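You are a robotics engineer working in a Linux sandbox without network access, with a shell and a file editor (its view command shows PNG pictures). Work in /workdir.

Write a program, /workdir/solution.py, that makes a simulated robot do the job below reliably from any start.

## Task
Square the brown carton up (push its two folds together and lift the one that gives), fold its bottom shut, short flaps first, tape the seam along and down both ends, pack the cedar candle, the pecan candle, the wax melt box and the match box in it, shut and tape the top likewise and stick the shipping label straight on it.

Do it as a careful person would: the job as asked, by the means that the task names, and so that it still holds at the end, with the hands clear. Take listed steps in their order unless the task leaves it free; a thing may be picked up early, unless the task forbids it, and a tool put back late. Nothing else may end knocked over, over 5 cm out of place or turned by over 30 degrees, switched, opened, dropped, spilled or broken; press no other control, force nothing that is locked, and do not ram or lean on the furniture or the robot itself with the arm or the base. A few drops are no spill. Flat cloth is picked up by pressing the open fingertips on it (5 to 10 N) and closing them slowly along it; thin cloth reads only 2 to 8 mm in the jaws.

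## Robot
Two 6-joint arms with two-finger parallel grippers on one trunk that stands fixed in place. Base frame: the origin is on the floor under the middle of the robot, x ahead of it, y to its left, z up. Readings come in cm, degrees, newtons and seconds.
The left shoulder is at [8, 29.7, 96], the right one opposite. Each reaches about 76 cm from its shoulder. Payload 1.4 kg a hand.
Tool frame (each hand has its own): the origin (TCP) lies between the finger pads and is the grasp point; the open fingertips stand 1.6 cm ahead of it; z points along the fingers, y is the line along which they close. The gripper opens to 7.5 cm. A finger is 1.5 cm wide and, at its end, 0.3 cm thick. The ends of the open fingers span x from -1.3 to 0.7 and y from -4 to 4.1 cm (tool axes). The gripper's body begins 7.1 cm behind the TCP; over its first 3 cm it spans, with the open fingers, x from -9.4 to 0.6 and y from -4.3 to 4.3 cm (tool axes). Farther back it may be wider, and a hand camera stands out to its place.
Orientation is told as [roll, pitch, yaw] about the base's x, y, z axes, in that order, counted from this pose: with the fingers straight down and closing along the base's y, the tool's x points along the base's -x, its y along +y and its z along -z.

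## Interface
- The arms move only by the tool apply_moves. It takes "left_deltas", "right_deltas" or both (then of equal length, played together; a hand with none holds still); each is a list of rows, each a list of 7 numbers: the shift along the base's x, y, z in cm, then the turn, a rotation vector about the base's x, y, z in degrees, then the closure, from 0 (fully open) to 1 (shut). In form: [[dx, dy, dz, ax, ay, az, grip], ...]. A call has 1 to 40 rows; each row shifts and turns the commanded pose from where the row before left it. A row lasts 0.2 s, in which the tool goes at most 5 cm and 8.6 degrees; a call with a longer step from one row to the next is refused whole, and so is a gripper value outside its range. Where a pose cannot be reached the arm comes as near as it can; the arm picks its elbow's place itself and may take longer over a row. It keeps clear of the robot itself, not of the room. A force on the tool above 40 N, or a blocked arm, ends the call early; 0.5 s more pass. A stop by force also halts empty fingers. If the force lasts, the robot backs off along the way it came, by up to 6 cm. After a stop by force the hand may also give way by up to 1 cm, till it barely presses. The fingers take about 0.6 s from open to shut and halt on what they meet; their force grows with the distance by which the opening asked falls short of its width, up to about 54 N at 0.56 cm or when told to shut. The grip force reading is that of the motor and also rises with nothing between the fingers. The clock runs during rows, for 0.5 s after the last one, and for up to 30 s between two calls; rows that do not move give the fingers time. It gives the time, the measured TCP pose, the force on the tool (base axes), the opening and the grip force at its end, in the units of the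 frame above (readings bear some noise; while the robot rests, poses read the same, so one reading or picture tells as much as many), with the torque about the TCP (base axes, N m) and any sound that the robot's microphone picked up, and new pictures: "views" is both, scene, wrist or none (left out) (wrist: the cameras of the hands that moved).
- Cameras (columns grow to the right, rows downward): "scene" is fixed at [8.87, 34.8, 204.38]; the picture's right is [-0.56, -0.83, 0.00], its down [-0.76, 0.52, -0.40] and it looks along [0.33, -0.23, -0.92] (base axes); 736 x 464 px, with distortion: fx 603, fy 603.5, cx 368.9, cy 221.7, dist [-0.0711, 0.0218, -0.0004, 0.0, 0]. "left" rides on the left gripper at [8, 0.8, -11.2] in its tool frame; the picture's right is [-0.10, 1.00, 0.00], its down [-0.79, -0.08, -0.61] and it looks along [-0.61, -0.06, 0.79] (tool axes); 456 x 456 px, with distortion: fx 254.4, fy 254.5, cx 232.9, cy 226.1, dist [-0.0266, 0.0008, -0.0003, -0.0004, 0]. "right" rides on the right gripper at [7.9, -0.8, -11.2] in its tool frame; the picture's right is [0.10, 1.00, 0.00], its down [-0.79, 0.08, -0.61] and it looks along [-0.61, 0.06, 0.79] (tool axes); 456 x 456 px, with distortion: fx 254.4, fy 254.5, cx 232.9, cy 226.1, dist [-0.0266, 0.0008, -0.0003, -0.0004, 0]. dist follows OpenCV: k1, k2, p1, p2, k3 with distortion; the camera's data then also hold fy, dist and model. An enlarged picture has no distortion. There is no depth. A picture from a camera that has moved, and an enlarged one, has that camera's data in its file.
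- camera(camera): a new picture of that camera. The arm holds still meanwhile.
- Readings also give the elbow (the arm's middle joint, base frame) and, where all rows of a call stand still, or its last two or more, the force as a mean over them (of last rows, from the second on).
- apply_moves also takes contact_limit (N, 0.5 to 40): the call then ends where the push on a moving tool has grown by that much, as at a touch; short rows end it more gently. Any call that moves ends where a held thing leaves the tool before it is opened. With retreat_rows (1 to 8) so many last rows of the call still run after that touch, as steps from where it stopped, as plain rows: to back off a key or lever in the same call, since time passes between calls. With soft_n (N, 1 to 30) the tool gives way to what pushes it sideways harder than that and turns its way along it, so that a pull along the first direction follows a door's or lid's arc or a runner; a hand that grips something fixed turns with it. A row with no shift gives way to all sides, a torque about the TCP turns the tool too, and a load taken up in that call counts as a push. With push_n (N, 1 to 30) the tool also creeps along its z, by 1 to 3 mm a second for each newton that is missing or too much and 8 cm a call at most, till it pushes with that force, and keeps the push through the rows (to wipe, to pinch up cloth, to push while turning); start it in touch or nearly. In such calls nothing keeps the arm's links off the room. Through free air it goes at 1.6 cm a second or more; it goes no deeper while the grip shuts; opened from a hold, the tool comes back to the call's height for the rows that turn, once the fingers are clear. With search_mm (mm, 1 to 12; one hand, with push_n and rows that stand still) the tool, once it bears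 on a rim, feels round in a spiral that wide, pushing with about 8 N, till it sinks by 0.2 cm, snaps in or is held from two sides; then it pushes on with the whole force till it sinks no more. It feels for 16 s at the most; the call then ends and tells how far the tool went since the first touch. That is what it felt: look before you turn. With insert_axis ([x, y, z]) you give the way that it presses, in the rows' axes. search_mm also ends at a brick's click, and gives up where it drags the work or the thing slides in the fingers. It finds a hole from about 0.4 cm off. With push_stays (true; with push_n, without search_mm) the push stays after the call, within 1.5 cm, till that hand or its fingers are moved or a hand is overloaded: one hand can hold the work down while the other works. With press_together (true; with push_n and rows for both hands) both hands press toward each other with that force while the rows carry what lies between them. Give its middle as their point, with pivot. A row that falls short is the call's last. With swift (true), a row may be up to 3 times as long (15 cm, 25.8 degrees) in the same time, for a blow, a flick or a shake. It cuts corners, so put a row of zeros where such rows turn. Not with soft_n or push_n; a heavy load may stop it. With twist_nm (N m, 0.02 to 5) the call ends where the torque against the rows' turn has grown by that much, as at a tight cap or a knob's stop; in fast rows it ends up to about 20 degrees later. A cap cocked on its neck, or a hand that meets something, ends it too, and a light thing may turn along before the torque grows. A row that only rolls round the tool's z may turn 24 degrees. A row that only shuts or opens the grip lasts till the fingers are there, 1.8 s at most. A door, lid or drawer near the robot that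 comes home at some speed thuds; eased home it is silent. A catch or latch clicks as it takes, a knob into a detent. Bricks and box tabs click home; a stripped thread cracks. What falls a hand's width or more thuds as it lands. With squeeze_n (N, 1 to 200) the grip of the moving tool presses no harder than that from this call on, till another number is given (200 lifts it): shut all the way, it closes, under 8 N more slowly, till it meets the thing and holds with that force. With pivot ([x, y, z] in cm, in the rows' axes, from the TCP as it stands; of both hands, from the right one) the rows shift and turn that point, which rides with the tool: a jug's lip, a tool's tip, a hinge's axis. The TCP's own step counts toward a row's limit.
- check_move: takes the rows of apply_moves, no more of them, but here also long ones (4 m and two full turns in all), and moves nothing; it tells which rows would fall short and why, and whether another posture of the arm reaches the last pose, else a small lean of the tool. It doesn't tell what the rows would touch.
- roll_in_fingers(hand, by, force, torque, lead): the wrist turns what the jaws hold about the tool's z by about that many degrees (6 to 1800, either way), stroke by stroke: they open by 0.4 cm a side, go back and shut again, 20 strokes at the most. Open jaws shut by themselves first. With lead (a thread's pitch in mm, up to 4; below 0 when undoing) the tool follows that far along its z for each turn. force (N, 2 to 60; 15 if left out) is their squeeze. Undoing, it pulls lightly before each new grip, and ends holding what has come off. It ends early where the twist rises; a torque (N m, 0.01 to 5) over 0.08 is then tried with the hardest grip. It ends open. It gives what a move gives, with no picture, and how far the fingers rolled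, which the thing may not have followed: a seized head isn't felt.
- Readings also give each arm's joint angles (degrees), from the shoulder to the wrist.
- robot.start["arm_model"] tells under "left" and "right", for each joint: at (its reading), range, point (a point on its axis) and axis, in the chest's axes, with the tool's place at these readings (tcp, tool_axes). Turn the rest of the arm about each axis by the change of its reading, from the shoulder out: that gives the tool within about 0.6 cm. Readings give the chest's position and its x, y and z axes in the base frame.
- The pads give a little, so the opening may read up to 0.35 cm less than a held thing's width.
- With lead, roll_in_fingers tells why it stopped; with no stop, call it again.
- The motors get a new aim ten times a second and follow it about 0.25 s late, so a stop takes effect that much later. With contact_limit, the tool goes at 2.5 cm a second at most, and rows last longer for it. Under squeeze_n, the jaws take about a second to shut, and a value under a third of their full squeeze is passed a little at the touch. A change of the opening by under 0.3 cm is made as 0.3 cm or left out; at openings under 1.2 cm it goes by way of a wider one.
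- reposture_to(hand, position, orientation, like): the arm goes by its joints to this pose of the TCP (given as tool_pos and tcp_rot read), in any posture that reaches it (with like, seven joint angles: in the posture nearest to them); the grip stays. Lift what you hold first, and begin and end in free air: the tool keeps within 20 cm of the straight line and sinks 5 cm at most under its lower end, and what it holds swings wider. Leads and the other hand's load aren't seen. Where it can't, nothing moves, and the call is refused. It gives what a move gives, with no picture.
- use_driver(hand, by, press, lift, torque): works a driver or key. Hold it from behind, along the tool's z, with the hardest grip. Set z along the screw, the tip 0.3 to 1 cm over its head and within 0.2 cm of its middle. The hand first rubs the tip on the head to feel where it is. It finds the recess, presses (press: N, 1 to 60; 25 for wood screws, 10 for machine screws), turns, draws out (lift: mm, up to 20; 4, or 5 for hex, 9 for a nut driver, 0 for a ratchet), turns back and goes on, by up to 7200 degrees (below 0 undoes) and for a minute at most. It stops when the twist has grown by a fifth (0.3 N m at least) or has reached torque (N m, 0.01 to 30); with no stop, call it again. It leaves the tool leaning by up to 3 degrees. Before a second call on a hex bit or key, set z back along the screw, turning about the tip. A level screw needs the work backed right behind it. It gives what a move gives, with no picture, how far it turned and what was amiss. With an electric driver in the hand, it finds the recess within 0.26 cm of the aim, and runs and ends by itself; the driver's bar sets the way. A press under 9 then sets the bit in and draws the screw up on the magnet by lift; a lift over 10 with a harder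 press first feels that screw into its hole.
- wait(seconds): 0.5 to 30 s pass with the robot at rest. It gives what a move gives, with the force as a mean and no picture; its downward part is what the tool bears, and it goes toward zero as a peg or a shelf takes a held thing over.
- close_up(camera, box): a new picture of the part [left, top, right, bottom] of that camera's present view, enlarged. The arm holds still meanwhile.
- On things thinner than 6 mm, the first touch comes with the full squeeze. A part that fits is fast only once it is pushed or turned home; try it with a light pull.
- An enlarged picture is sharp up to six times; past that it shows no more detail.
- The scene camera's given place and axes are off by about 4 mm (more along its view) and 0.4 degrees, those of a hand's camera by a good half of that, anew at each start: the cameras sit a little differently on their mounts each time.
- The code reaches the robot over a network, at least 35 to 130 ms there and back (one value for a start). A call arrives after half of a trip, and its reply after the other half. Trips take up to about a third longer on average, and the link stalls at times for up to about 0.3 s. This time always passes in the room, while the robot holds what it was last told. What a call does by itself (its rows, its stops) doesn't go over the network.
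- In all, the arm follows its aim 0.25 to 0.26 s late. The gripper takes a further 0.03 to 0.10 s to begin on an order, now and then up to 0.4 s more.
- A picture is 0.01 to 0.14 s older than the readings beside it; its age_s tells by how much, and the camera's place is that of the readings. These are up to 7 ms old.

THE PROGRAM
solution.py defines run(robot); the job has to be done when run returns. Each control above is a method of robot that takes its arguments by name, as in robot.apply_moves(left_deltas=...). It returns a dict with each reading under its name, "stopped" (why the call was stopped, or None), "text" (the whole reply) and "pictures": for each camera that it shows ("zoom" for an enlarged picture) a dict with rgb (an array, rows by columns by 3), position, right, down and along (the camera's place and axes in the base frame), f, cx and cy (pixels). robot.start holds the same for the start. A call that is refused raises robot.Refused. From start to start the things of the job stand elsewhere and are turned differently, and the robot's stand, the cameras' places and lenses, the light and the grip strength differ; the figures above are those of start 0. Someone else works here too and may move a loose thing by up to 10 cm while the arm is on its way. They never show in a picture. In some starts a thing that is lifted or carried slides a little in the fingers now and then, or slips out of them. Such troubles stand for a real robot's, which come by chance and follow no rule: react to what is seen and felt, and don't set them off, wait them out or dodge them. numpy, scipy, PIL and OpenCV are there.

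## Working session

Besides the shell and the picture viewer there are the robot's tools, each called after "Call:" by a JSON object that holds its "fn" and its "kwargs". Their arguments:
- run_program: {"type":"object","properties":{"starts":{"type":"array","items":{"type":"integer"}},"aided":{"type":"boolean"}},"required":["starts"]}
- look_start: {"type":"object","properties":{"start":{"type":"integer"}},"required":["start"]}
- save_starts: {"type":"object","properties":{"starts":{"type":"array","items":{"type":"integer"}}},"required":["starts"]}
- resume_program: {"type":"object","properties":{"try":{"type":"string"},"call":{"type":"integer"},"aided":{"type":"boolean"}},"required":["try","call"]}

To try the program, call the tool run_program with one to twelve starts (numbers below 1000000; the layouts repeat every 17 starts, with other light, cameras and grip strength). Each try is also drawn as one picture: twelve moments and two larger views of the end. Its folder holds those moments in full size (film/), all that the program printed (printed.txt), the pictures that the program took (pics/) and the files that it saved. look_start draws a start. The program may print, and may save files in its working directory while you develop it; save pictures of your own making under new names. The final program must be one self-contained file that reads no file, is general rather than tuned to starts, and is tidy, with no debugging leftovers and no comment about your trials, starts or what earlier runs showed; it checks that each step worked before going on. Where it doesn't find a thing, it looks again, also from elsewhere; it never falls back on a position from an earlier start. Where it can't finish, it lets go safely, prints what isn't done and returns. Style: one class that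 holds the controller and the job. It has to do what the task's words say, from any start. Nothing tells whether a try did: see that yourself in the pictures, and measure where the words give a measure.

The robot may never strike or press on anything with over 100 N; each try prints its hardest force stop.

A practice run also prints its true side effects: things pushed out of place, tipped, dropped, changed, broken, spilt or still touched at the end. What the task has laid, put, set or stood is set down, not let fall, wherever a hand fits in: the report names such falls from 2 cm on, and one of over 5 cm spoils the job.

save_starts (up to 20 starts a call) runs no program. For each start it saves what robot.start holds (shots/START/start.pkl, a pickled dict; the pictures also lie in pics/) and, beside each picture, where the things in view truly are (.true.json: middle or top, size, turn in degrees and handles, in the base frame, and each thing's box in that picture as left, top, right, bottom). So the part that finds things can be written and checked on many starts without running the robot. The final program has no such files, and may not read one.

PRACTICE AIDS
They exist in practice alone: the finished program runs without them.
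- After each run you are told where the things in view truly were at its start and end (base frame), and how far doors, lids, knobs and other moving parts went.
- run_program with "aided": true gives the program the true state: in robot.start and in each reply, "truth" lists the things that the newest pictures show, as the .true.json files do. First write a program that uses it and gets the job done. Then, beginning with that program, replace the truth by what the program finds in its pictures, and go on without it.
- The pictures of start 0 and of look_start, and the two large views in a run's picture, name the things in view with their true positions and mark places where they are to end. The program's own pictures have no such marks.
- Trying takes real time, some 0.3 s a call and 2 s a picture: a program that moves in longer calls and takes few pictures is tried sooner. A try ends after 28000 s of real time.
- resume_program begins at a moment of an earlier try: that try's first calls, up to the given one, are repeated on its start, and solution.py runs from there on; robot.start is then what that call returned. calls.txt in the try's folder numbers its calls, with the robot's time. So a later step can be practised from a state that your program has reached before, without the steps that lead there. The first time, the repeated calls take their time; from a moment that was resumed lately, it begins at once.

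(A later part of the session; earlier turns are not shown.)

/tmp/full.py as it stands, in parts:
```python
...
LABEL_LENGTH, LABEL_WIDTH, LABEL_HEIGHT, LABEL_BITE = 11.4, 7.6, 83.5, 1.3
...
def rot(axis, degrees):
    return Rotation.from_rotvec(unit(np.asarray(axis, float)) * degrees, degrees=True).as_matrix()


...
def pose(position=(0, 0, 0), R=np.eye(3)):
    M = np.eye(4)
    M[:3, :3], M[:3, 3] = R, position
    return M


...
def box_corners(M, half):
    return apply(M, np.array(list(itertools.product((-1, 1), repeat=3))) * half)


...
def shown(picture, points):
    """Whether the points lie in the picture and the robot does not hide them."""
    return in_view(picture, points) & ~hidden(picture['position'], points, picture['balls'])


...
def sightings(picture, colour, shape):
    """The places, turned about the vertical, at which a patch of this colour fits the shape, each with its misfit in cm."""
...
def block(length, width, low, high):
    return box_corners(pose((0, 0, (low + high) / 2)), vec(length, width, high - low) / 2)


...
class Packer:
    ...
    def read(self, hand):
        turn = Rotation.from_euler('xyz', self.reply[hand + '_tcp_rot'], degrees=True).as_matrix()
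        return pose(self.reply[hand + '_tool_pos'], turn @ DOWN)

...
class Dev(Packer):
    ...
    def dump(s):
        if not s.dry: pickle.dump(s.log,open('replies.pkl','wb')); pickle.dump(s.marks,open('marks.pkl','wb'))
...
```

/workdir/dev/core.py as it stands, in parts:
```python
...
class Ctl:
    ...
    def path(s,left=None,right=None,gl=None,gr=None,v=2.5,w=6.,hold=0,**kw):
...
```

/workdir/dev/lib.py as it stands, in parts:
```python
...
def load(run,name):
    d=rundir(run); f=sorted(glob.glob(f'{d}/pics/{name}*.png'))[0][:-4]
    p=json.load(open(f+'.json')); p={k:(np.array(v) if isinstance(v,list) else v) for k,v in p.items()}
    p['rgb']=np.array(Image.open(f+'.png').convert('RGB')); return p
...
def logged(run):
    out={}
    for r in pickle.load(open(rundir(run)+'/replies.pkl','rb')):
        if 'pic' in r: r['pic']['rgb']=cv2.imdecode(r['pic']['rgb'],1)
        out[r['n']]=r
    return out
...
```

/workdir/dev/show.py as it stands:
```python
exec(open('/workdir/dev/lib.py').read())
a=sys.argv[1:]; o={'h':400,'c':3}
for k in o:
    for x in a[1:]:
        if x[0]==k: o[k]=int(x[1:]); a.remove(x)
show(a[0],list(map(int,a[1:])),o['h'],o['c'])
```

```bash
cd /workdir && python3 - <<'E'
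exec(open('dev/lib.py').read())
L=logged('081.132')
for n in list(range(32,50))+list(range(786,794)):
    r=L[n]; print(n,r.get('name'),'pic' in r, r.get('args',{}) if 'pic' in r else '')
E
python3 dev/show.py 081.132 35 37 41 47 789 791 793 h330 c4; cat src/dev.py
```

```text
32 None True {}
33 None True {}
34 None False 
35 None True {}
36 None False 
37 None True {}
38 None False 
39 None True {}
40 None False 
41 None True {}
42 None False 
43 None True {}
44 None False 
45 None False 
46 None True {}
47 None True {}
48 None True {}
49 None False 
786 None False 
787 None False 
788 None True {}
789 None False 
790 None False 
791 None True {}
792 None False 
793 None True {}

# ================= development only =================
import pickle,time
np.set_printoptions(precision=2, suppress=True, linewidth=200)
KPTS={'brown carton':('centre',(0,-7.42,0)),'brown carton back wall':('centre',(0,7.42,0)),'brown carton left wall':('centre',(10.68,0,0)),'brown carton right wall':('centre',(-10.68,0,0))}
for _e,_s in (('top',1),('bottom',-1)):
    for _n,_p in (('front',(0,-7.42,5.1)),('back',(0,7.42,5.1)),('left',(10.68,0,4.7)),('right',(-10.68,0,4.7))): KPTS[f'brown carton {_n} {_e} flap']=('pivot',(_p[0],_p[1],_s*_p[2]))
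OFF={0:(0,0),1:(-10,-5),2:(5,-5),3:(5,5),4:(0,5),5:(5,-5),6:(-5,0),7:(-5,0),8:(-10,-5),9:(-10,0),10:(0,-5),11:(-5,-5),12:(-5,5),13:(-5,5),14:(-10,-5),15:(0,-5),16:(0,10)}
def rpy(r,p,y): return Rotation.from_euler('xyz',[r,p,y],degrees=True).as_matrix()@DOWN
def fm(v,n=1): return '['+' '.join(f'{round(float(x),n)+0.:.{n}f}' if n else str(int(round(x))) for x in np.ravel(v))+']'
def blank(p): return {**p,'rgb':np.zeros_like(p['rgb'])}
class Dev(Packer):
    pics=False; verbose=True
    def __init__(s,robot):
        s.T={}; s.now={}; s.n=0; s.dry=type(robot).__name__=='Dry'; s.log=[]; s.marks={}; s.robot=robot
        if 'STATE' in globals():
            import base64,zlib; s.__dict__.update(pickle.loads(zlib.decompress(base64.b85decode(STATE))))
        else: s.note(robot.start); super().__init__(robot)
        if s.dry: robot.ctl=s
        s.__dict__.setdefault('upto',0); s.__dict__.setdefault('card',CARD_TINT); s.heard=''; s.setbacks=0; s.__dict__.setdefault('label_hold',None); s.__dict__.setdefault('unsure',set()); s.brief=[]; s.t0=time.time(); s.stop=99; s.troubles=0
    def skip_(s,k): return k<s.upto or k>=s.stop
    def done_(s,k):
        s.upto=k+1; s.mark(f's{k+1}'); s.brief.append(f"s{k+1}={s.n}/{s.reply['t']:.0f}")
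        if k==1 and s.T and not s.dry: s.report_survey()
        s.dump()
    def trouble_(s,e):
        import traceback; s.troubles+=1; s.brief.append(f'[#{s.n} {type(e).__name__[:3]} {e}]')
        print(); print(''.join(traceback.format_tb(e.__traceback__)[-5:]) if type(e) is not RuntimeError else '>'.join(f.name for f in traceback.extract_tb(e.__traceback__)))
        s.mark(f'e{s.troubles}')
        if s.troubles>=s.patience: raise KeyboardInterrupt
    patience=4
    def dump(s):
        if not s.dry: pickle.dump(s.log,open('replies.pkl','wb')); pickle.dump(s.marks,open('marks.pkl','wb'))
    def mark(s,name):
        st={k:v for k,v in s.__dict__.items() if k not in('robot','log','marks','dry','overviews','pics','verbose','patience','note_')}
        st['reply']={k:v for k,v in s.reply.items() if k not in('pictures','text')}
        st['scene']=blank(s.scene); st['lenses']={h:blank(p) for h,p in s.lenses.items()}
        s.marks[name]=pickle.dumps(st); print(f'\n@{name}={s.n} t{s.reply["t"]:.0f}',end=' ')
    def note(s,r):
        if r.get('truth'): s.now={t['name']:t for t in r['truth']}; s.T.update(s.now)
    def call(s,name,**a):
        try: r=super().call(name,**a)
        except s.robot.Refused as e: print('REFUSED',name,e); s.n+=1; raise
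        s.n+=1; s.note(r); s.log.append({'n':s.n,'call':name,**{k:v for k,v in r.items() if k not in('pictures','text')}})
        short=[(k[:5],r[k]) for k in r if 'out of reach' in k]
        if r.get('stopped') or short: print(f'  #{s.n} STOP',(r.get('stopped') or '')[8:85],short or '')
        for k in r:
            if k=='heard' or 'leant' in k: print(f'  #{s.n} NOTE',k,str(r[k])[:60]); s.brief+=[f"#{s.n}:{k[:16] if k!='heard' else str(r[k])[:12]}"]*(not any(w in str(r[k]) for w in('rip','snap')))
        if r.get('stopped') or short: s.brief.append(f"#{s.n}:"+str(r.get('stopped') or short[0][1]).split(': ')[1][4:34])
        return r
    def placed(s,camera,picture):
        p=super().placed(camera,picture)
        if s.log and not s.dry and picture['rgb'].any() and picture is not s.scene and picture['rgb'] is not s.lenses.get(camera,s.scene)['rgb']:
            s.log[-1]['pic']={**p,'rgb':cv2.imencode('.jpg',p['rgb'],[1,96,cv2.IMWRITE_JPEG_SAMPLING_FACTOR,cv2.IMWRITE_JPEG_SAMPLING_FACTOR_444])[1]}
            s.log[-1]['st']=dict(cam=camera,K=s.carton,folds=dict(s.folds),angle=s.angle,M={h:s.measured(h) for h in SIDE},grip=getattr(s,'grip',None))
        return p
    def ang(s,n): return s.now.get('brown carton '+n,{}).get('now')
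    def lw(s): return s.ang('left wall') or s.ang('right wall') or (180-s.ang('back wall') if s.ang('back wall') else 90)
    def K(s):
        th=s.lw(); a=[];b=[]
        for t in s.now.values():
            if t['name'] in KPTS: k,p=KPTS[t['name']]; a.append((p[0]-p[1]*cos(th),p[1]*sin(th),p[2])); b.append(t[k])
        a=np.array(a,float);b=np.array(b,float)
        if len(a)<3 or np.linalg.svd(a-a.mean(0))[1][1]<3: return None
        R=Rotation.align_vectors(b-b.mean(0),a-a.mean(0))[0].as_matrix()
        return pose(b.mean(0)-R@a.mean(0),R)
    def state(s):
        o=sorted(''.join(w[0] for w in n.split()[2:4])+f"{t['now']:.0f}" for n,t in s.now.items() if 'flap' in n and abs(t['now'])>2.5)
        K=s.K()
        if K is not None: o.append(f"w{s.lw():.0f} K{fm(K[:3,3])} x{heading(K[:3,0]):.0f}"+(f" tilt{fm(K[2,:3],2)}" if np.abs(K[2,:3]).max()<.9995 else ''))
        return ' '.join(o)
    def seen_(s,q,n):
        K=s.K(); e=''
        if K is not None: e=f'err{fm(s.carton[:3,3]-K[:3,3])}{wrap(heading(s.carton[:,0])-heading(K[:,0])):.0f},{s.angle-s.lw():.0f}'
        if s.verbose: print(f'#{s.n} saw q{q:.2f}/{n}',' '.join(f'{w[0]}{"tb"[e_<0]}{a:.0f}' for (w,e_),a in s.folds.items() if 3<a and a not in(90,92)),e,'|',s.changed())
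    def say(s,tag,hs=tuple(SIDE),extra=''):
        o=f'#{s.n} {tag}'
        for h in hs: o+=f" |{h[0]} {fm(s.tip(h))} F{fm(s.force(h),0)}"+(f' g{s.gap(h):.1f}' if s.gap(h)>.05 else '')
        print(o,extra)
    def snap(s,tag,p=None,half=20,hs=tuple(SIDE)):
        p=s.carton[:3,3] if p is None else p
        pic=s.picture('scene',box_corners(pose(p),vec(half,half,half/2))*1.); s.say(tag,hs,s.changed()); return pic
    def note_(s,tag,*extra,hs=tuple(SIDE),p=None,half=15):
        if s.pics and not s.dry: s.snap(f'{tag}'+''.join(' '+fm(e) for e in extra),p,half,hs)
    def log_(s,what,o,room):
        o=np.array(o,float)
        if s.verbose: print(f'<{what}:',(fm(o[:3,3])+f'{heading(o[:,0]):.0f}') if o.shape==(4,4) else fm(o,0),fm(room)[1:-1]+'>',end=' ')
    tight=[]
    def tight_(s,r,st): s.tight=s.tight[-40:]+[(r,st)]
    def changed(s):
        now=s.state(); was=getattr(s,'was',''); s.was=now
        import re; sp=lambda t: re.findall(r'[^ \[]+(?:\[[^\]]*\])?',t)
        return ' '.join(w for w in sp(now) if w not in sp(was))
    def tapes(s): return ' '.join(str({k:v for k,v in t.items() if k not in('box',)}) for n,t in s.now.items() if 'tape' in n and 'gun' not in n)
    def rep(s,tag,S):
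        if s.dry or not s.pics: return
        s.picture('scene',box_corners(pose(S[:3,3]),vec(20,20,8))); L=inverse(S)@s.measured('left')@inverse(s.grip)
        K=s.K(); o=''
        if K is not None:
            e=np.sign(K[2,2]); d=s.shift if hasattr(s,'shift') else vec(.6,.55,0)
            H=gun_true(s,shifted(s.measured('left')@inverse(s.grip),-d)); T=inverse(seam_frame(K,e))@H
            o=f"true{fm(apply(T,ROLLER))} l{np.degrees(np.arctan2(T[0,0],-T[2,0])):.0f} s{np.degrees(np.arcsin(T[2,2])):.0f} y{np.degrees(np.arcsin(T[0,2])):.0f}"
        print(f'#{s.n}',tag,fm(apply(L,ROLLER)),o,'F',fm(S[:3,:3].T@s.force('left'),0),s.changed())
    def irep(s,name,grip,M=None):
        if s.dry or not s.pics: return
        s.picture('left'); t=s.now.get(name); me=s.measured('left')@inverse(grip)
        print(f'#{s.n}',name[:3],'at',fm(apply(inverse(s.carton),me[:3,3])),'err',t and fm(me[:3,3]-t['centre']),t and t.get('tilt'),'lag',fm(s.lag('left')),'F',fm(s.force('left'),0),f"g{s.gap('left')}",s.changed())
    def inside(s,seen=()):
        K=s.K(); tr=lambda n: f"={fm(apply(inverse(K),s.now[n]['centre']))}t{s.now[n].get('tilt',0):.0f}" if K is not None and n in s.now else ''
        print(f'#{s.n}',*[f"{n[:3]}{'?'*(n not in seen)}{fm(M[:2,3])}{heading(M[:,0]):.0f}"+tr(n) for n,M in s.packed.items()])
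    def gunH(s):
        g=s.T['red tape gun']; R=rot(Z,g['yaw']); return pose(vec(*g['centre'])+R@vec(-2.4,-1.7,0),R)
    def report_survey(s):
        T=s.T; o=[f"edge {s.edge} board {fm(s.world['board'][0][:2,3]-(9.2,0))} {s.world['board'][1][1]:.0f} bench {fm(s.bench[:2],0)}"]
        if 'red tape gun' in T: H=s.gunH(); o.append(f"gun{fm(s.gun[:2,3]-H[:2,3])}{heading(s.gun[:,0])-heading(H[:,0]):.0f}")
        for n,M in [*s.items.items(),('shipping label',s.label)]:
            if n in T: o.append(n[:3]+fm(M[:2,3]-T[n]['centre'][:2])+('' if 'candle' in n else f"{wrap(heading(M[:,0])-T[n]['yaw'],90):.0f}"))
        print(*o,'cloth' in s.world and fm(s.world['cloth'][0][:2,3]-s.world['cloth'][1][:2],0))
def gun_true(c,H0):
    g=c.now.get('red tape gun')
    if c.dry or not g: return H0
    def H(p): return pose(H0[:3,3]+p[:3],Rotation.from_rotvec(p[3:],degrees=True).as_matrix()@H0[:3,:3])
    def res(p):
        M=H(p)
        return np.r_[(apply(M,(2.4,1.7,0))-g['centre'])/.04,(apply(M,(-6.95,0,0))-g['handles'][0])/.04,wrap(heading(M[:,0])-g['yaw'])*np.hypot(*M[:2,0])/.3,(np.degrees(np.arccos(M[2,2]))-g['tilt'])/.3,p[3:]/15]
    return H(least_squares(res,np.zeros(6)).x)
def run(robot):
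    import contextlib
    c=(DryDev if type(robot).__name__=='Dry' else Dev)(robot)
    try:
        with (contextlib.redirect_stdout(open('log.txt','w',buffering=1)) if globals().get('QUIET') and not c.dry else contextlib.nullcontext()): experiment(c)
    except KeyboardInterrupt: pass
    finally:
        c.dump(); print(*c.brief,f'real {time.time()-c.t0:.0f}')
class DryDev(Dev):
    def look_at_carton(s,*a,**k): return .8
    def see_items(s,p,names=tuple(ITEMS),r=0): return list(names)
    def get_bearings(s): pass
    def see_label_held(s): return label_grip(*s.label_hold)
    def see_gun(s,p): return True
    def see_packed(s,n):
        s.packed[n]=pose((BERTHS[n][0],BERTHS[n][1]+BERTHS[n][2]*s.__dict__.setdefault('sh',[]).count(n),FLOOR+ITEMS[n][2][2]/2)); s.sh.append(n); return True
    def see_grip(s): pass
    def tape_lies(s,*a): super().tape_lies(*a); return True
    def gripped(s,*a): return True
    def holds(s,*a): return True
    def crease(s,f): super().crease(f); s.place_carton(s.carton,{f:92})
    def bend_over(s,f): super().bend_over(f); s.place_carton(s.carton,angle=90)
    def see_label(s,p): return True
    def survey(s):
        i=s.robot.layout; ox,oy=OFF[i]; T=pickle.load(open(f'/workdir/dev/T{i}.pkl','rb')); s.T.update(T)
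        s.world['table']=(pose((80+ox,0,56)),vec(50,120,20)); s.edge=30+ox
        s.world['board']=(pose((64.5+ox+9.2,7+oy,89.1),rot(Y,35)),vec(.3,22,16))
        l=T['shipping label']; s.label=pose(l['centre'],rot(Z,l['yaw']+90)); s.world['feeder']=(s.label@pose((1.4,0,-3.75)),vec(7.2,6,3.75))
        for n in ITEMS: s.items[n]=pose(T[n]['centre'],rot(Z,T[n]['yaw'])); s.world['item '+n]=(s.items[n],ITEMS[n][2]/2)
        s.world['tray']=(pose((*np.mean([M[:2,3] for M in s.items.values()],0),76.6),s.items['wax melt box'][:3,:3]),vec(9.5,8.5,.6))
        s.world['cloth']=(pose((45+ox,72+oy,79.5)),vec(9,13,3.5))
        s.place_gun(s.gunH() if 'red tape gun' in T else pose((46+ox,48.5+oy,78.9),rot(Z,-3)))
        s.place_carton(lying(pickle.load(open('/workdir/dev/FL.pkl','rb'))[i],FLAT)); s.bench=vec(s.edge+17.3,s.carton[1,3],TABLE)
        for h in SIDE: s.park(h)
```

View /workdir/dev/o.png

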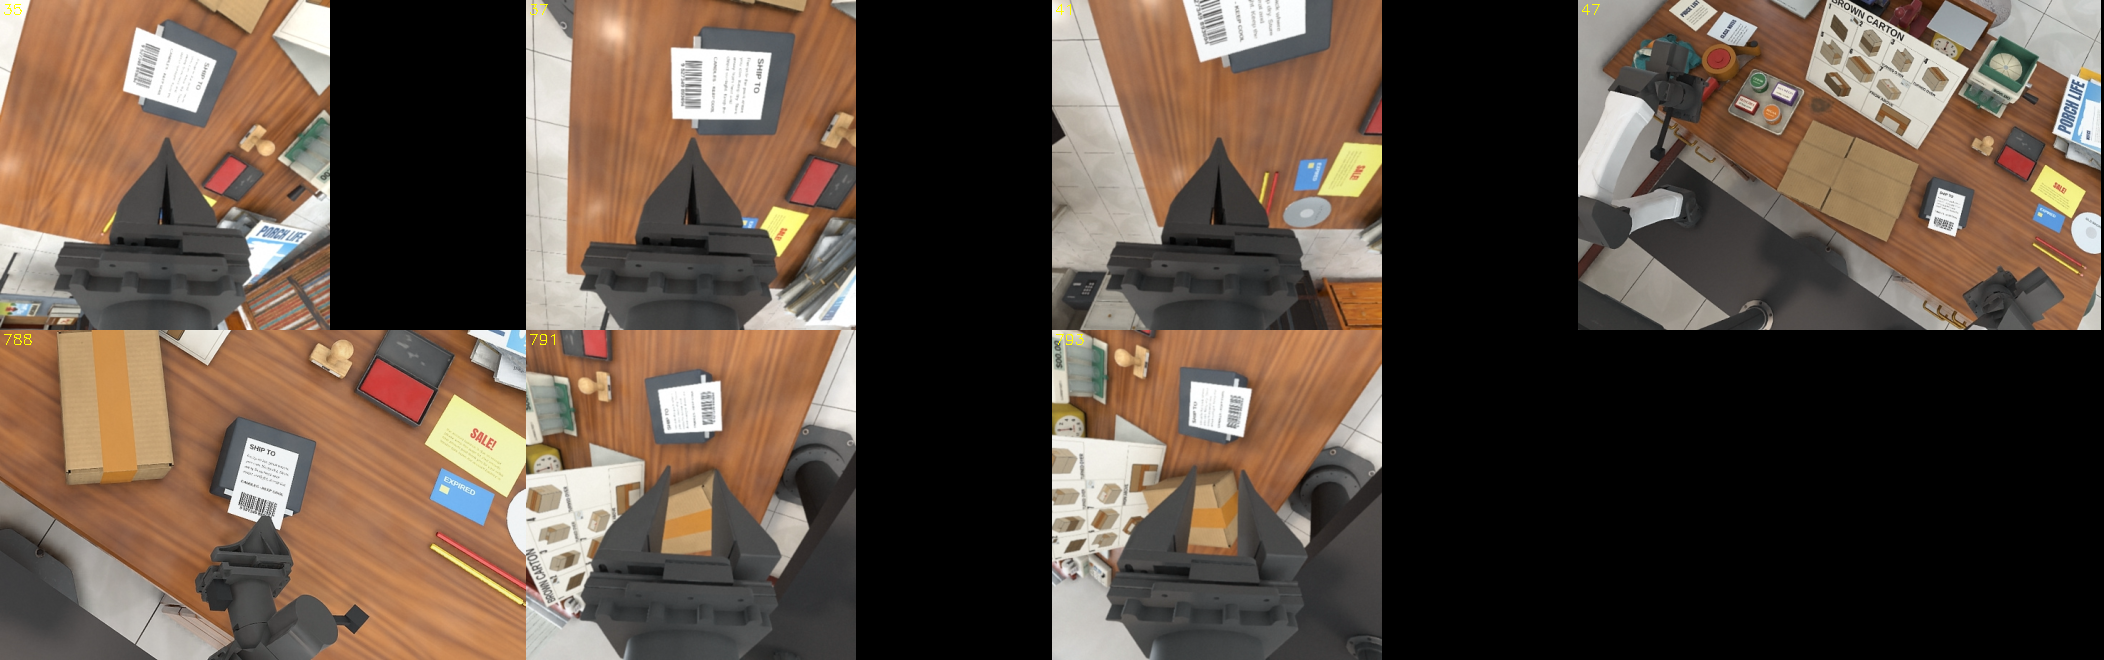

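```bash
cd /workdir && sed -n 1,265p src/p0_vis.py
```

```text
def first_hits(origin, directions, boxes):
    """For each ray: how far it runs before it meets a box (infinite where it meets none), and that face's normal."""
    frames, halves = map(np.array, zip(*boxes))
    start = np.einsum('bji,bj->bi', frames[:, :3, :3], origin - frames[:, :3, 3])
    d = np.einsum('bji,nj->nbi', frames[:, :3, :3], directions) + 1e-12
    near, far = (-np.sign(d) * halves - start) / d, (np.sign(d) * halves - start) / d
    length = np.where((near.max(-1) < far.min(-1)) & (far.min(-1) > 0), near.max(-1), np.inf)
    ray, box = np.arange(len(d)), length.argmin(1)
    return length[ray, box], frames[box, :3, near[ray, box].argmax(-1)]


def hidden(eye, points, balls):
    """Whether one of the balls lies between the eye and each point."""
    d, to_ball = points - eye, balls[:, :3] - eye
    along = unit(d) @ to_ball.T
    across = (to_ball ** 2).sum(1) - along ** 2
    return ((across < balls[:, 3] ** 2) & (along > 3) & (along < np.linalg.norm(d, axis=-1)[..., None])).any(-1)


def shown(picture, points):
    """Whether the points lie in the picture and the robot does not hide them."""
    return in_view(picture, points) & ~hidden(picture['position'], points, picture['balls'])


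def edge_samples(boxes, spacing):
    """Points along the boxes' edges: the box's number, the point in units of its half sizes, and the edge's axis."""
    rows = []
    for number, (_, half) in enumerate(boxes):
        for axis in range(3):
            count = int(2 * half[axis] / spacing)
            rows += [(number, *np.roll((t, a, b), axis), axis) for a in (-1, 1) for b in (-1, 1)
                     for t in (2 * np.arange(count) + 1) / max(count, 1) - 1]
    rows = np.array(rows)
    return rows[:, 0].astype(int), rows[:, 1:4], rows[:, 4].astype(int)


def on_boxes(boxes, numbers, local):
    frames, halves = map(np.array, zip(*boxes))
    return np.einsum('nij,nj->ni', frames[numbers, :3, :3], local * halves[numbers]) + frames[numbers, :3, 3]


def visible_edges(picture, boxes, spacing):
    """The edge samples that the picture shows, their normals in it, and whether they lie on the outline (normal outward)."""
    numbers, local, axis = edge_samples(boxes, spacing)
    points, eye = on_boxes(boxes, numbers, local), picture['position']
    pixels = project(picture, points)
    tangents = project(picture, on_boxes(boxes, numbers, local + .01 * np.eye(3)[axis])) - pixels
    normals = unit(tangents[:, ::-1] * (1, -1) + 1e-9)
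    distance = np.linalg.norm(points - eye, axis=1)
    step = (.12 * picture['f'] / distance)[:, None] * normals
    ways = [unit(rays(picture, pixels + side * step)) for side in (-1, 1)]
    (before, one), (after, other) = (first_hits(eye, way, boxes) for way in ways)
    outline = np.isinf(before) != np.isinf(after)
    gap = np.abs(((ways[0] * before.clip(0, 1e3)[:, None] - ways[1] * after.clip(0, 1e3)[:, None]) * one).sum(1))
    inner = np.isfinite(before + after) & ((np.abs((one * other).sum(1)) < .93) | (gap > .3))
    keep = (outline | inner) & (first_hits(eye, unit(points - eye), boxes)[0] > distance - .1) & shown(picture, points)
    normals[np.isinf(before)] *= -1
    return numbers[keep], local[keep], normals[keep], outline[keep]


def edge_evidence(picture, likeness, pixels, normals, outline, offsets):
    """From 0 to 1: how much the picture looks like each edge sample at each of its offsets along the normal."""
    pitch = np.abs(offsets[:, 1] - offsets[:, 0]).mean()
    layers = np.dstack([tint(picture, max(.7, .6 * pitch)), likeness])
    along = normals[:, None, ::-1] * (1, -1)
    lines = [(pixels[:, None] + offsets[..., None] * normals[:, None] + s * pitch * along).astype(np.float32)
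             for s in (-4, -2, 0, 2, 4)]
    values = np.mean([cv2.remap(layers, line[..., 0], line[..., 1], cv2.INTER_LINEAR, borderMode=cv2.BORDER_REPLICATE)
                      for line in lines], 0)
    side = lambda width, way: np.mean([np.roll(values, -way * k, 1) for k in range(1, width + 1)], 0)
    contrast = np.linalg.norm((side(1, 1) - side(1, -1))[..., :3] * (3, 2, 1), axis=-1)
    contrast = contrast / (contrast + .15)
    inside, outside = side(4, -1)[..., 3], side(4, 1)[..., 3]
    evidence = np.where(outline[:, None], (.3 + .7 * contrast) * np.clip(inside - outside, 0, 1.2) + .3 * contrast * inside.clip(0),
                        .7 * contrast * np.maximum(inside, outside).clip(0))
    evidence[:, :4] = evidence[:, -4:] = 0
    return evidence


def fit_boxes(views, build, guess, spread, reaches, random, spacing=1.):
    """The parameters for which the boxes that build makes of them lie on the edges in the pictures, and how well (0 to 1).

    Views: pictures with the likeness of their pixels to the thing. Reaches: cm searched in each round.
    """
    guess, spread = np.array(guess, float), np.array(spread, float)
    best, bins = guess, 24
    for reach in reaches:
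        boxes, moved = build(best), [build(best + step) for step in np.diag(.02 * spread)]
        slopes, evidence = [], []
        for picture, likeness in views:
            numbers, local, normals, outline = visible_edges(picture, boxes, spacing)
            if len(numbers) < 8:
                continue
            points = on_boxes(boxes, numbers, local)
            pixels = project(picture, points)
            pitch = np.maximum(.5, reach / bins * picture['f'] / ((points - picture['position']) @ picture['along']))
            slopes.append([((project(picture, on_boxes(b, numbers, local)) - pixels) * normals).sum(1) / pitch / .02 for b in moved])
            evidence.append(edge_evidence(picture, likeness, pixels, normals, outline, pitch[:, None] * np.arange(-bins - 4, bins + 5)))
        if not slopes:
            return guess, 0.
        slopes, evidence = np.hstack(slopes), np.vstack(evidence)
        step, quality = climb(slopes, evidence, (best - guess) / spread, random)
        best = best + step * spread
    return best, quality


def outline_match(views, boxes):
    """Up to 1: how well the pictures show the thing just inside the boxes' outline, and something else just outside."""
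    matches = []
    for picture, likeness in views:
        numbers, local, normals, outline = visible_edges(picture, boxes, 1.)
        if outline.any():
            points = on_boxes(boxes, numbers, local)
            pixels, step = project(picture, points), .6 * picture['f'] * normals / ((points - picture['position']) @ picture['along'])[:, None]
            inside, outside = (cv2.remap(likeness, *(pixels + way * step).astype(np.float32).T[:, None], cv2.INTER_LINEAR)[0] for way in (-1, 1))
            clear = np.isinf(first_hits(picture['position'], unit(rays(picture, pixels + step)), boxes)[0])
            matches.extend((inside - outside)[outline & clear] / 2)
    return np.mean(matches or 0)


def climb(slopes, evidence, strayed, random):
    """The step of the parameters, in units of their spread, that gathers the most evidence, sought from coarse to fine."""
    count, width = evidence.shape
    places, rows = np.arange(width), np.arange(count)
    shape = np.linalg.inv(np.eye(len(slopes)) + slopes @ slopes.T / count / (width / 6) ** 2)
    steps = random.multivariate_normal(0 * strayed, shape, 1500) * random.uniform(.2, 1.5, (1500, 1))
    steps[0] = 0
    for blur in (4, 3, 2, 1.5, 1, 1, .7, .7):
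        field = (evidence[:, None] * np.exp(-.5 * ((places[:, None] - places) / blur) ** 2)).max(-1)
        at = np.clip(steps @ slopes + width // 2, 0, width - 1.001)
        low = at.astype(int)
        gathered = (field[rows, low] * (low + 1 - at) + field[rows, low + 1] * (at - low)).sum(1)
        order = np.argsort(((steps + strayed) ** 2).sum(1) * .25 - gathered)[:60]
        kept, quality = steps[order], gathered[order[0]] / count
        jitter = random.normal(size=(600, len(slopes))) * (random.random((600, len(slopes))) < .3) @ np.linalg.cholesky(shape).T
        pairs = kept[random.integers(60, size=(3, 600))]
        steps = np.vstack([kept, pairs[0] + .6 * (pairs[1] - pairs[2]) + .12 * blur * jitter])
    return kept[0], quality


def colour_masks(picture, colour):
    """Masks of the pixels that have this colour, from a lenient one to a strict one."""
    red, blue, light = np.moveaxis(tint(picture, .8), -1, 0)
    strength = np.hypot(red, blue)
    if colour == 'white':
        return [(strength < .17) & (light > level) for level in (4.85, 5.1, 5.3)]
    hue, spread = HUES[colour]
    near = np.abs(wrap(np.degrees(np.arctan2(blue, red)) - hue)) < spread
    return [near & (strength > level) for level in (.13, .25, .42, .62)]


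def colour_likeness(picture, colour):
    """From 1 where a pixel has this colour to -1 where it has another; 0 on the robot's black parts."""
    red, blue, light = np.moveaxis(tint(picture, .8), -1, 0)
    hue, spread = HUES[colour]
    strength, off = np.hypot(red, blue), np.abs(wrap(np.degrees(np.arctan2(blue, red)) - hue))
    likeness = np.minimum(2.5 * (1 - off / spread), 8 * (strength - .3)).clip(-1, 1)
    return np.where((strength < .22) & (light < 4.4), 0, likeness).astype(np.float32)


def blobs(picture, colour):
    """The rays to the convex outlines of this colour's patches that lie wholly in the picture."""
    for mask in colour_masks(picture, colour):
        for contour in cv2.findContours(mask.astype(np.uint8), cv2.RETR_EXTERNAL, cv2.CHAIN_APPROX_SIMPLE)[0]:
            hull = cv2.convexHull(contour)[:, 0]
            if cv2.contourArea(hull) > 60 and hull.min() > 0 and (hull.max(0) < np.array(mask.shape[::-1]) - 1).all():
                yield rays(picture, hull)


def fit_outline(picture, outline, build, spread):
    """The parameters for which the convex shape that build makes of them has this outline, and the misfit in cm."""
    middle = unit(unit(outline).mean(0))
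    frame = axes(middle, picture['right'])
    ways = frame[:, :2] @ np.array([cos(np.arange(0, 360, 15)), sin(np.arange(0, 360, 15))])
    extent = lambda d: (d / (d @ middle)[:, None] @ ways).max(0)
    distance = (build(np.zeros(len(spread))).mean(0) - picture['position']) @ middle
    misfit = lambda p: (extent(build(p[1:] * spread) - picture['position']) - extent(outline)) * distance + .06 * p[0]
    p = least_squares(lambda p: np.r_[misfit(p) / .12, p], np.zeros(len(spread) + 1), diff_step=1e-3, max_nfev=15).x
    return p[1:] * spread, np.sqrt(np.mean(misfit(p) ** 2))


def sightings(picture, colour, shape):
    """The places, turned about the vertical, at which a patch of this colour fits the shape, each with its misfit in cm."""
    size = cv2.contourArea(cv2.convexHull(shape[:, :2].astype(np.float32)))
    for outline in blobs(picture, colour):
        if outline[:, 2].max() > -.3:
            continue
        flat = (picture['position'] + outline * (shape[:, 2].mean() - picture['position'][2]) / outline[:, 2:])[:, :2]
        centre, (long, short), yaw = cv2.minAreaRect(flat.astype(np.float32))
        if .6 * size < long * short < 3.5 * size:
            place = lambda p: pose((centre[0] + p[0], centre[1] + p[1], 0)) @ spun(yaw + 90 * (short > long) + p[2])
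            p, misfit = fit_outline(picture, outline, lambda p: apply(place(p), shape), vec(3, 3, 30))
            yield misfit, place(p)


def disc(radius, x, y, z):
    return np.array([(x + radius * cos(a), y + radius * sin(a), z) for a in range(0, 360, 10)])


def block(length, width, low, high):
    return box_corners(pose((0, 0, (low + high) / 2)), vec(length, width, high - low) / 2)


def flat_carton(picture):
    """The frame of the flat carton's front wall where the picture looks most like it, and how much it does (up to 1)."""
    xs, ys = np.arange(10, 85, .5), np.arange(-60, 60, .5)
    points = grid(np.eye(4), xs, ys, TABLE + .7)
    red, blue, _ = np.moveaxis(seen_at(picture, tint(picture), points), -1, 0)
    visible = shown(picture, points)
    brown = visible & (red > .1) & (blue < -.2)
    if brown.sum() < 2000:
        return None, 0.
    light = np.quantile(red[brown], .08) + .07
    likeness = np.where(brown & (red < light), 1, -1).astype(np.float32) * visible
    found = []
    for yaw in range(-45, 46, 5):
        local = np.abs(grid(spun(-yaw), *[np.arange(-26, 26.1, .5)] * 2))
        beyond = np.maximum(local[..., 0] - REACH, local[..., 1] - (LENGTH + WIDTH) / 2)
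        inside, ring = beyond < 0, (beyond > 0) & (beyond < 3)
        score = cv2.filter2D(likeness, -1, .7 * inside / inside.sum() - .3 * ring / ring.sum(), borderType=cv2.BORDER_CONSTANT)
        found.append((score.max(), yaw, *points.reshape(-1, 3)[score.argmax()][:2]))
    score, yaw, x, y = max(found)
    return pose((x, y, TABLE)) @ spun(yaw) @ pose((0, WIDTH / 2, 0)), score


def likeliest_shift(picture, likeness, points, doubt):
    """The shift along x and y and the turn, within the doubt in cm, that put the most of these points on the thing."""
    shifts = np.array(list(itertools.product(*[np.linspace(-doubt, doubt, 1 + 2 * int(doubt / 1.5 + .5))] * 2, (0,))))
    points, found = points[::2], []
    for yaw in np.linspace(-3, 3, 7) * min(12, 1.5 * doubt):
        moved = apply(turned(np.eye(4), points.mean(0), Z, yaw), points) + shifts[:, None]
        scores = (seen_at(picture, likeness, moved) * shown(picture, moved)).mean(1) - .002 * np.linalg.norm(shifts, axis=1)
        found.append((scores.max() - .0005 * abs(yaw), *shifts[scores.argmax(), :2], yaw))
    return max(found)[1:]


def solve_errors(sights, middle):
    """From sights of the carton: the errors of its place (3), the scene camera (6) and each arm, and each sight's misfit."""
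    usual = np.r_[2, 2, 3, SCENE_ERRORS, ARM_ERRORS, ARM_ERRORS]
    columns = {'scene': np.r_[:9], 'left': np.r_[:3, 9:26], 'right': np.r_[:3, 26:43]}

    def misfit(sight, p):
        camera, read, picture, points, pixels, normals = sight
        error = camera_error(camera, read, p[3:]) if camera in SIDE else nudge(p[3:], picture['position'])
        moved = apply(inverse(error) @ nudge(vec(p[0], p[1], 0, 0, 0, p[2]), middle), points)
        return ((project(picture, moved) - pixels) * normals).sum(1)

    p, misfits = 0 * usual, np.ones(len(sights))
    for _ in range(4):
        A, b = np.diag(usual ** -2), -p / usual ** 2
        for sight, before in zip(sights, misfits):
            k = columns[sight[0]]
            r = misfit(sight, p[k])
            J = np.array([misfit(sight, p[k] + .01 * step) - r for step in np.eye(len(k))]).T / .01
            play = JOINT_PLAY * J[:, 3:9] * (sight[0] in SIDE)
            weighted = min(1, 2.5 / before) ** 3 * np.linalg.solve(np.eye(len(r)) * len(r) / 8 + play @ play.T, J)
            A[np.ix_(k, k)] += J.T @ weighted
            b[k] -= weighted.T @ r
        p = p + np.linalg.solve(A, b)
        misfits = [np.sqrt(np.mean(misfit(sight, p[columns[sight[0]]]) ** 2)) for sight in sights]
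    return p, misfits
```

```bash
cd /workdir && cat > dev/l1.py <<'E'
exec(open('dev/lib.py').read())
# collect label pictures
S=[]
for d in sorted(glob.glob('runs/08[01]_*'))+sorted(glob.glob('runs/07[5-9]_*')):
    if not os.path.exists(d+'/replies.pkl'): continue
    L=pickle.load(open(d+'/replies.pkl','rb'))
    for r in L:
        if 'pic' in r and r.get('truth'):
            t={x['name']:x for x in r['truth']}.get('shipping label')
            if t and abs(t['centre'][2]-83.5)<.15:
                p=dict(r['pic']); p['rgb']=cv2.imdecode(p['rgb'],1)
                M=pose(t['centre'],rot(Z,t['yaw']+90)); c=box_corners(M,(LABEL_LENGTH/2+.5,LABEL_WIDTH/2+.5,0))
                if shown(p,c).all() and (r['st']['cam']!='left') and (r['n']<60 or r['n']>len(L)-80) and r['n']>31: S.append((d[5:],r['n'],r['st']['cam'],r['pic'],M))
pickle.dump(S,open('dev/labels.pkl','wb')); print(len(S))
E
python3 dev/l1.py; cat > dev/l2.py <<'E'
exec(open('dev/lib.py').read())
S=pickle.load(open('dev/labels.pkl','rb')); last=None
for d,n,cam,p,M in S:
    p={**p,'rgb':cv2.imdecode(p['rgb'],1)}
    f=[(m,F) for m,F in sightings(p,'white',block(LABEL_LENGTH, LABEL_WIDTH, LABEL_HEIGHT, LABEL_HEIGHT)) if np.linalg.norm(F[:2,3]-M[:2,3])<5]
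    if d!=last: print('\n'+d[:3]+'.'+d[9:],end=' '); last=d
    if f:
        m,F=min(f,key=lambda a:a[0]); print(f"{cam[0]}{100*m:.0f}/{10*np.linalg.norm(F[:2,3]-M[:2,3]):.0f}",end=' ')
    else: print(f'{cam[0]}{n}:-',end=' ')
E
python3 dev/l2.py
```

```text
304

080.102 s15/10 s17/10 r16/6 r15/14 
080.105 s20/6 s20/6 r4/7 r45:- s25/7 r7/5 
080.106 s13/6 s13/6 r13/7 s41/3 r5/5 
080.107 s7/10 s7/10 r27/9 r16/9 s16/10 
080.108 s8/5 s8/5 r15/4 r25/6 r14/7 
080.110 r18/4 r4/5 s29/3 s29/3 s30/3 s30/3 s28/3 s30/3 s29/3 s29/3 s29/3 s28/3 s29/3 s28/3 s29/3 s30/3 s30/2 s29/3 s28/3 s29/3 
080.112 s8/1 s8/1 r15/2 s4/0 s5/0 s8/1 s4/1 s4/0 
080.114 s8/4 s8/4 r5/5 s4/4 
080.116 s24/3 s24/3 r3/1 s26/3 s25/3 s24/3 s25/3 s24/3 s20/4 s24/3 s20/4 
080.118 s8/7 s8/7 r3/6 s16/8 r5/7 
081.120 s14/1 s14/1 r4/3 r30/3 r24/3 
081.121 s27/5 s27/5 r5/2 s27/4 s26/4 s27/4 s26/4 s27/5 s26/4 
081.126 s8/7 s8/7 r23/5 r19/7 r2/5 s31/8 r22/5 r27/5 s19/6 r26/5 r22/6 
081.127 s23/3 s23/3 r3/5 r20/7 r21/6 s42/8 r17/7 r19/6 
081.128 s5/3 s5/3 r13/2 r4/3 s24/3 s25/3 s25/3 s25/3 s25/3 s24/3 
081.129 s23/5 s23/5 r15/5 s4/5 s24/5 s24/5 s23/5 s23/5 s23/5 s23/5 s25/5 s25/5 s22/5 s22/5 s22/5 s23/5 s24/5 s24/5 s23/5 s23/5 s25/6 s23/5 s23/6 s23/6 s24/5 s24/5 s23/5 s23/5 s25/6 s23/5 s24/5 s25/5 s23/5 s23/5 s23/5 s25/5 s25/5 s22/5 s22/5 s22/5 s22/5 s24/5 s22/5 s23/5 s23/5 s23/5 s23/5 s23/6 s23/6 s24/5 s24/5 s23/5 s23/5 s23/5 s22/5 
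081.130 s5/3 s6/3 r21/2 s11/4 s6/4 s6/3 r4/2 s12/4 s13/4 s119:- 
081.132 s7/2 s7/2 r21/2 r17/2 r22/4 s27/2 s7/2 s7/2 r20/1 r21/2 r28/2 r14/5 s28/2 s28/2 r21/1 r16/3 s28/2 s28/2 r22/1 r25/2 s28/2 s28/2 r22/0 r17/3 
081.133 s7/4 s8/4 r4/5 r24/4 r28/5 r27/5 r30/5 
081.134 s22/6 s21/6 r4/5 s22/6 r5/3 
075.1 s12/4 s18/4 r4/8 r32/6 r22/7 
075.4 s7/6 s7/6 r3/6 s19/7 s20/7 s20/7 s21/7 r76:- 
076.4 s6/6 s6/6 r3/5 s19/7 s20/7 s20/7 s20/7 r5/9 
076.9 s7/5 s7/5 r4/1 s24/4 s24/4 s24/5 
077.1 s12/4 s12/4 r16/9 
077.10 s23/2 s23/2 r17/3 r3/4 
077.4 s6/6 s6/6 r4/6 
078.0 s6/3 s6/3 r5/2 s21/2 s21/2 s15/2 s13/2 s21/2 s21/3 s15/2 s14/2 s21/2 s21/2 s15/2 s14/2 s15/2 s14/2 
078.1 s18/4 s12/3 r3/4 r15/7 
078.14 s4/3 s4/3 r4/2 s2/3 r22/3 r5/2 
078.8 r3/3 r16/2 r15/2 r20/3 
079.2 s24/4 s23/4 s25/5 s25/4 s25/4 s24/4 s25/4 s25/4 s25/4 s24/4 s24/4 s16/3 s24/4 s24/4 s24/4 s24/4 s26/5 s24/4 s22/4 
```

```bash
cd /workdir && grep -n "def tint" -A48 src/p0_geom.py; sed -n 265,360p src/p0_vis.py; cat dev/ed.py
```

```text
444:def tint(picture, blur=1.):
445-    """For each pixel: the logs of red and of blue over green, and the log of green."""
446-    logs = np.log(cv2.GaussianBlur(picture['rgb'].astype(np.float32), (0, 0), blur) + 6)
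447-    return np.dstack([logs[..., 0] - logs[..., 1], logs[..., 2] - logs[..., 1], logs[..., 1]])
448-
449-
450-def card_colour(picture, points):
451-    """The tint that the picture shows at these points of the carton."""
452-    samples = seen_at(picture, tint(picture), points[None])[0]
453-    samples = samples[(samples[:, 0] > .05) & (samples[:, 1] < -.15)]
454-    return np.median(samples[samples[:, 0] <= np.quantile(samples[:, 0], .7)], axis=0) if len(samples) else CARD_TINT
455-
456-
457-def card_likeness(picture, card):
458-    """From 1 where a pixel has the card's tint, to -1; 0 on the robot's black parts."""
459-    tints = tint(picture)
460-    apart = np.hypot((tints[..., 0] - card[0]) / .115, (tints[..., 1] - card[1]) / .22)
461-    black = (tints[..., 2] < card[2] - .45) & (np.hypot(tints[..., 0], tints[..., 1]) < .22)
462-    return np.where(black, 0, np.clip(2.5 * (1 - apart), -1, 1)).astype(np.float32)
463-
464-
465-def card_views(pictures, points):
466-    """The pictures, each with its pixels' likeness to what it shows at these points of the carton."""
467-    return [(picture, card_likeness(picture, card_colour(picture, points))) for picture in pictures]
468-
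469-
470-def palm_pose(K, end, wall, style, angle):
471-    """The pose of a hand whose fingers lie with their flat side on a flap's edge.
472-
473-    Style: the place along the flap, the fingers' heading off the inward one, their dip at first and at last, the roll.
474-    """
475-    along, across, first, last, roll = np.moveaxis(np.asarray(style, float), -1, 0)
476-    dip = first + (last - first) * np.clip((angle - 40) / 45, 0, 1)
477-    R = Rotation.from_euler('ZXZ', np.stack([across, -90 - dip, 90 + roll], -1), degrees=True).as_matrix()
478-    edge = apply(flap_frame(wall, end, angle), np.stack(np.broadcast_arrays(along, -CARD / 2, FLAP), -1))
479-    M = np.zeros(R.shape[:-2] + (4, 4))
480-    M[..., :3, :3], M[..., :3, 3], M[..., 3, 3] = R, apply(inverse(flap_frame(wall, end)), edge) - R @ PALM, 1
481-    return K @ flap_frame(wall, end) @ M
482-
483-
484-def creasing_path(K, flap, style):
485-    """The poses of a hand that goes astride a wall. Style: the place along the wall, the lean along it and at first across it, the roll."""
486-    along, lean, across, roll = style
487-    turn = lambda depth: spun(across * np.interp(depth, [-8, 3.2], [1, .15]), 0) @ spun(lean, 1) @ pose(R=DOWN) @ spun(roll)
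488-    return K @ flap_frame(*flap) @ [tip_pose(vec(along, middle, -depth), turn(depth)[:3, :3]) for depth, middle in ASTRIDE]
489-
490-
491-def seam_frame(K, end):
492-    """The pose of the middle of the seam at this end: x along it, z out of the carton."""

ITEMS = {'match box': ('red', block(6.6, 4, 0, 2.2), vec(6.6, 4, 2.2)),
         'wax melt box': ('purple', block(7, 4.8, 0, 2.8), vec(7, 4.8, 2.8)),
         'cedar candle': ('green', disc(2.35, 0, 0, 3.8), vec(5.4, 5.4, 3.8)),
         'pecan candle': ('orange', disc(2.35, 0, 0, 3.8), vec(5.4, 5.4, 3.8))}
# Where the goods go in the carton, clear of the short flaps' sweep: x and y as they are set down, and how far they are
# then pushed along y. The hand has room in the carton while its fingertips are no farther out along x than FARTHEST_OUT.
BERTHS = {'match box': (4.5, .3, 3.3), 'wax melt box': (-2.5, .3, 4.55),
          'cedar candle': (2.15, -2.8, -1.75), 'pecan candle': (-2.25, -1.2, 0)}
FARTHEST_OUT = 2.5
GUN_RED = [(pose(HANDLE), vec(6.5, 1.05, 1.05))] + [(pose(HUB) @ spun(a), HUB_RADIUS * vec(.988, .197, .002)) for a in np.arange(8) * 22.5]
CARRY_GRIP, WORK_GRIP = gun_grip(12, -3.5, -1), gun_grip(10, -1.5, 1)


def top_of(picture, name, floor, half):
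    """The place on a floor of these half sizes where the picture looks most like the thing's top, and how much (up to 1)."""
    colour, _, size = ITEMS[name]
    xs, ys, steps = (np.arange(-reach, reach + .01, .125) for reach in (*half, 4.5))
    likeness = seen_at(picture, colour_likeness(picture, colour), grid(floor, xs, ys, size[2]))
    found = []
    for yaw in [0] if 'candle' in name else range(-90, 90, 3):
        local = grid(spun(-yaw), steps, steps)[..., :2]
        if 'candle' in name:
            coloured, plain = (np.abs(np.linalg.norm(local, axis=-1) - radius) < .13 for radius in (2.05, 2.57))
        else:
            coloured, plain = (np.abs((size[:2] / 2 - np.abs(local)).min(-1) - depth) < .17 for depth in (.15, .7))
        score = cv2.filter2D(likeness, -1, (coloured / coloured.sum() - plain / plain.sum()) / 2, borderType=cv2.BORDER_REPLICATE)
        i, j = np.unravel_index(score.argmax(), score.shape)
        found.append((score.max(), xs[i], ys[j], yaw))
    score, x, y, yaw = max(found)
    return pose((x, y, size[2] / 2)) @ spun(yaw), score


def item_grip(name, yaw, tilt, side=0.):
    """The tool's pose in the frame of the thing that it holds; off its middle if its berth is farther out than the hand gets."""
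    back, height = max(abs(BERTHS[name][0]) - FARTHEST_OUT, 0), max(ITEMS[name][2][2] / 2 - 1.8, -.3)
    return spun(yaw) @ spun(side, 0) @ tip_pose(vec(.2 - back, 0, height), rot(X, 180) @ rot(Y, tilt))


def item_balls(name):
    half = ITEMS[name][2] / 2
    rim = disc(half[0] - .7, 0, 0, 0)[::3] if 'candle' in name else block(*(2 * half[:2] - 1.2), 0, 0)[::2]
    return np.array([(x, y, z, .7) for x, y, _ in rim for z in (.7 - half[2], half[2] - .7)])


def tilt_inside(out):
    """The hand's tilt away from its camera that keeps it midway between the short flaps, so far out from the middle."""
    return 6 + 3 * min(out, FARTHEST_OUT)


def lean_inside(name, y):
    """The hand's lean to its side that keeps the wrist midway between the long flaps while the fingers are at y."""
    return np.sign(BERTHS[name][0]) * np.degrees(np.arcsin((y - 2.9) / 19))


def fingers_inside(name, x, y, height):
    """The tool's pose in the carton's frame, turned as for this thing's berth, with the fingertips over the floor there."""
    side = np.sign(BERTHS[name][0])
    return (pose((x, y, FLOOR + height)) @ spun(180 * (side < 0)) @ spun(lean_inside(name, y), 0)
            @ tip_pose(np.zeros(3), rot(X, 180) @ rot(Y, tilt_inside(side * x))))


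def berth(name, grip):
    """The tool's pose in the carton's frame as the thing, held with this grip, meets the floor at its berth."""
    x, y, *_ = BERTHS[name]
    hand = fingers_inside(name, x, y, 0)
    balls = moved_balls(hand @ inverse(grip), item_balls(name))
    return shifted(hand, np.r_[(x, y) - balls[:, :2].mean(0), FLOOR - (balls[:, 2] - balls[:, 3]).min()])


def pushed_side(name, M):
    """Where a finger meets the thing, which lies at M in the carton, in order to push it on; and how far it has yet to go."""
    x, y, far = BERTHS[name]
    way, half = np.sign(far), ITEMS[name][2][1] / 2
    at = np.sign(x) * np.clip(np.sign(x) * M[0, 3] + .3, 1.8, max(FARTHEST_OUT + .6, np.sign(x) * M[0, 3] - 2.2))
    side = M[1, 3] + ((at - M[0, 3]) * M[1, 0] - way * half) / max(M[0, 0], .6)
    return at, side, way * (y + far - way * half - side)


def tape_share(picture, frame, xs):
    """At which share of those places along the frame's x that the picture shows there is tape on both sides of the line."""
    points = grid(frame, xs, vec(-5.5, -4.5, 4.5, 5.5, -.7, .7))
    colours = seen_at(picture, tint(picture, 1.5), points)[..., :2]
    visible = shown(picture, points)
    if not visible[:, :4].any() or not visible[:, 4:].all(1).any():
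        return 0.
    card = np.median(colours[:, :4][visible[:, :4]], axis=0)
    return (np.linalg.norm(colours[:, 4:] - card, axis=-1).min(1) > .13)[visible[:, 4:].all(1)].mean()


def quarters(K):
    """By how many quarter turns the carton is tumbled: 0 with its top up, 1 on its front wall, 2 with its bottom up."""
    return round(heading((K[2, 2], K[2, 1])) / 90) % 4


def sub(f,a,b,n=1):
    f='/workdir/src/'+f if '/' not in f else f
    s=open(f).read(); assert s.count(a)>=1,(f,a); assert n==0 or s.count(a)==n,(f,a,s.count(a)); open(f,'w').write(s.replace(a,b))
def rep(f,name,new):
    """replace a whole def"""
    import re
    f='/workdir/src/'+f; s=open(f).read()
    m=re.search(r'^( *)def '+name+r'\(',s,re.M); ind=m.group(1)
    e=re.search(r'\n\n+(?= {0,%d}\S)'%len(ind),s[m.start():]); end=m.start()+e.start() if e else len(s.rstrip('\n'))
    open(f,'w').write(s[:m.start()]+new.strip('\n')+s[end:])
```

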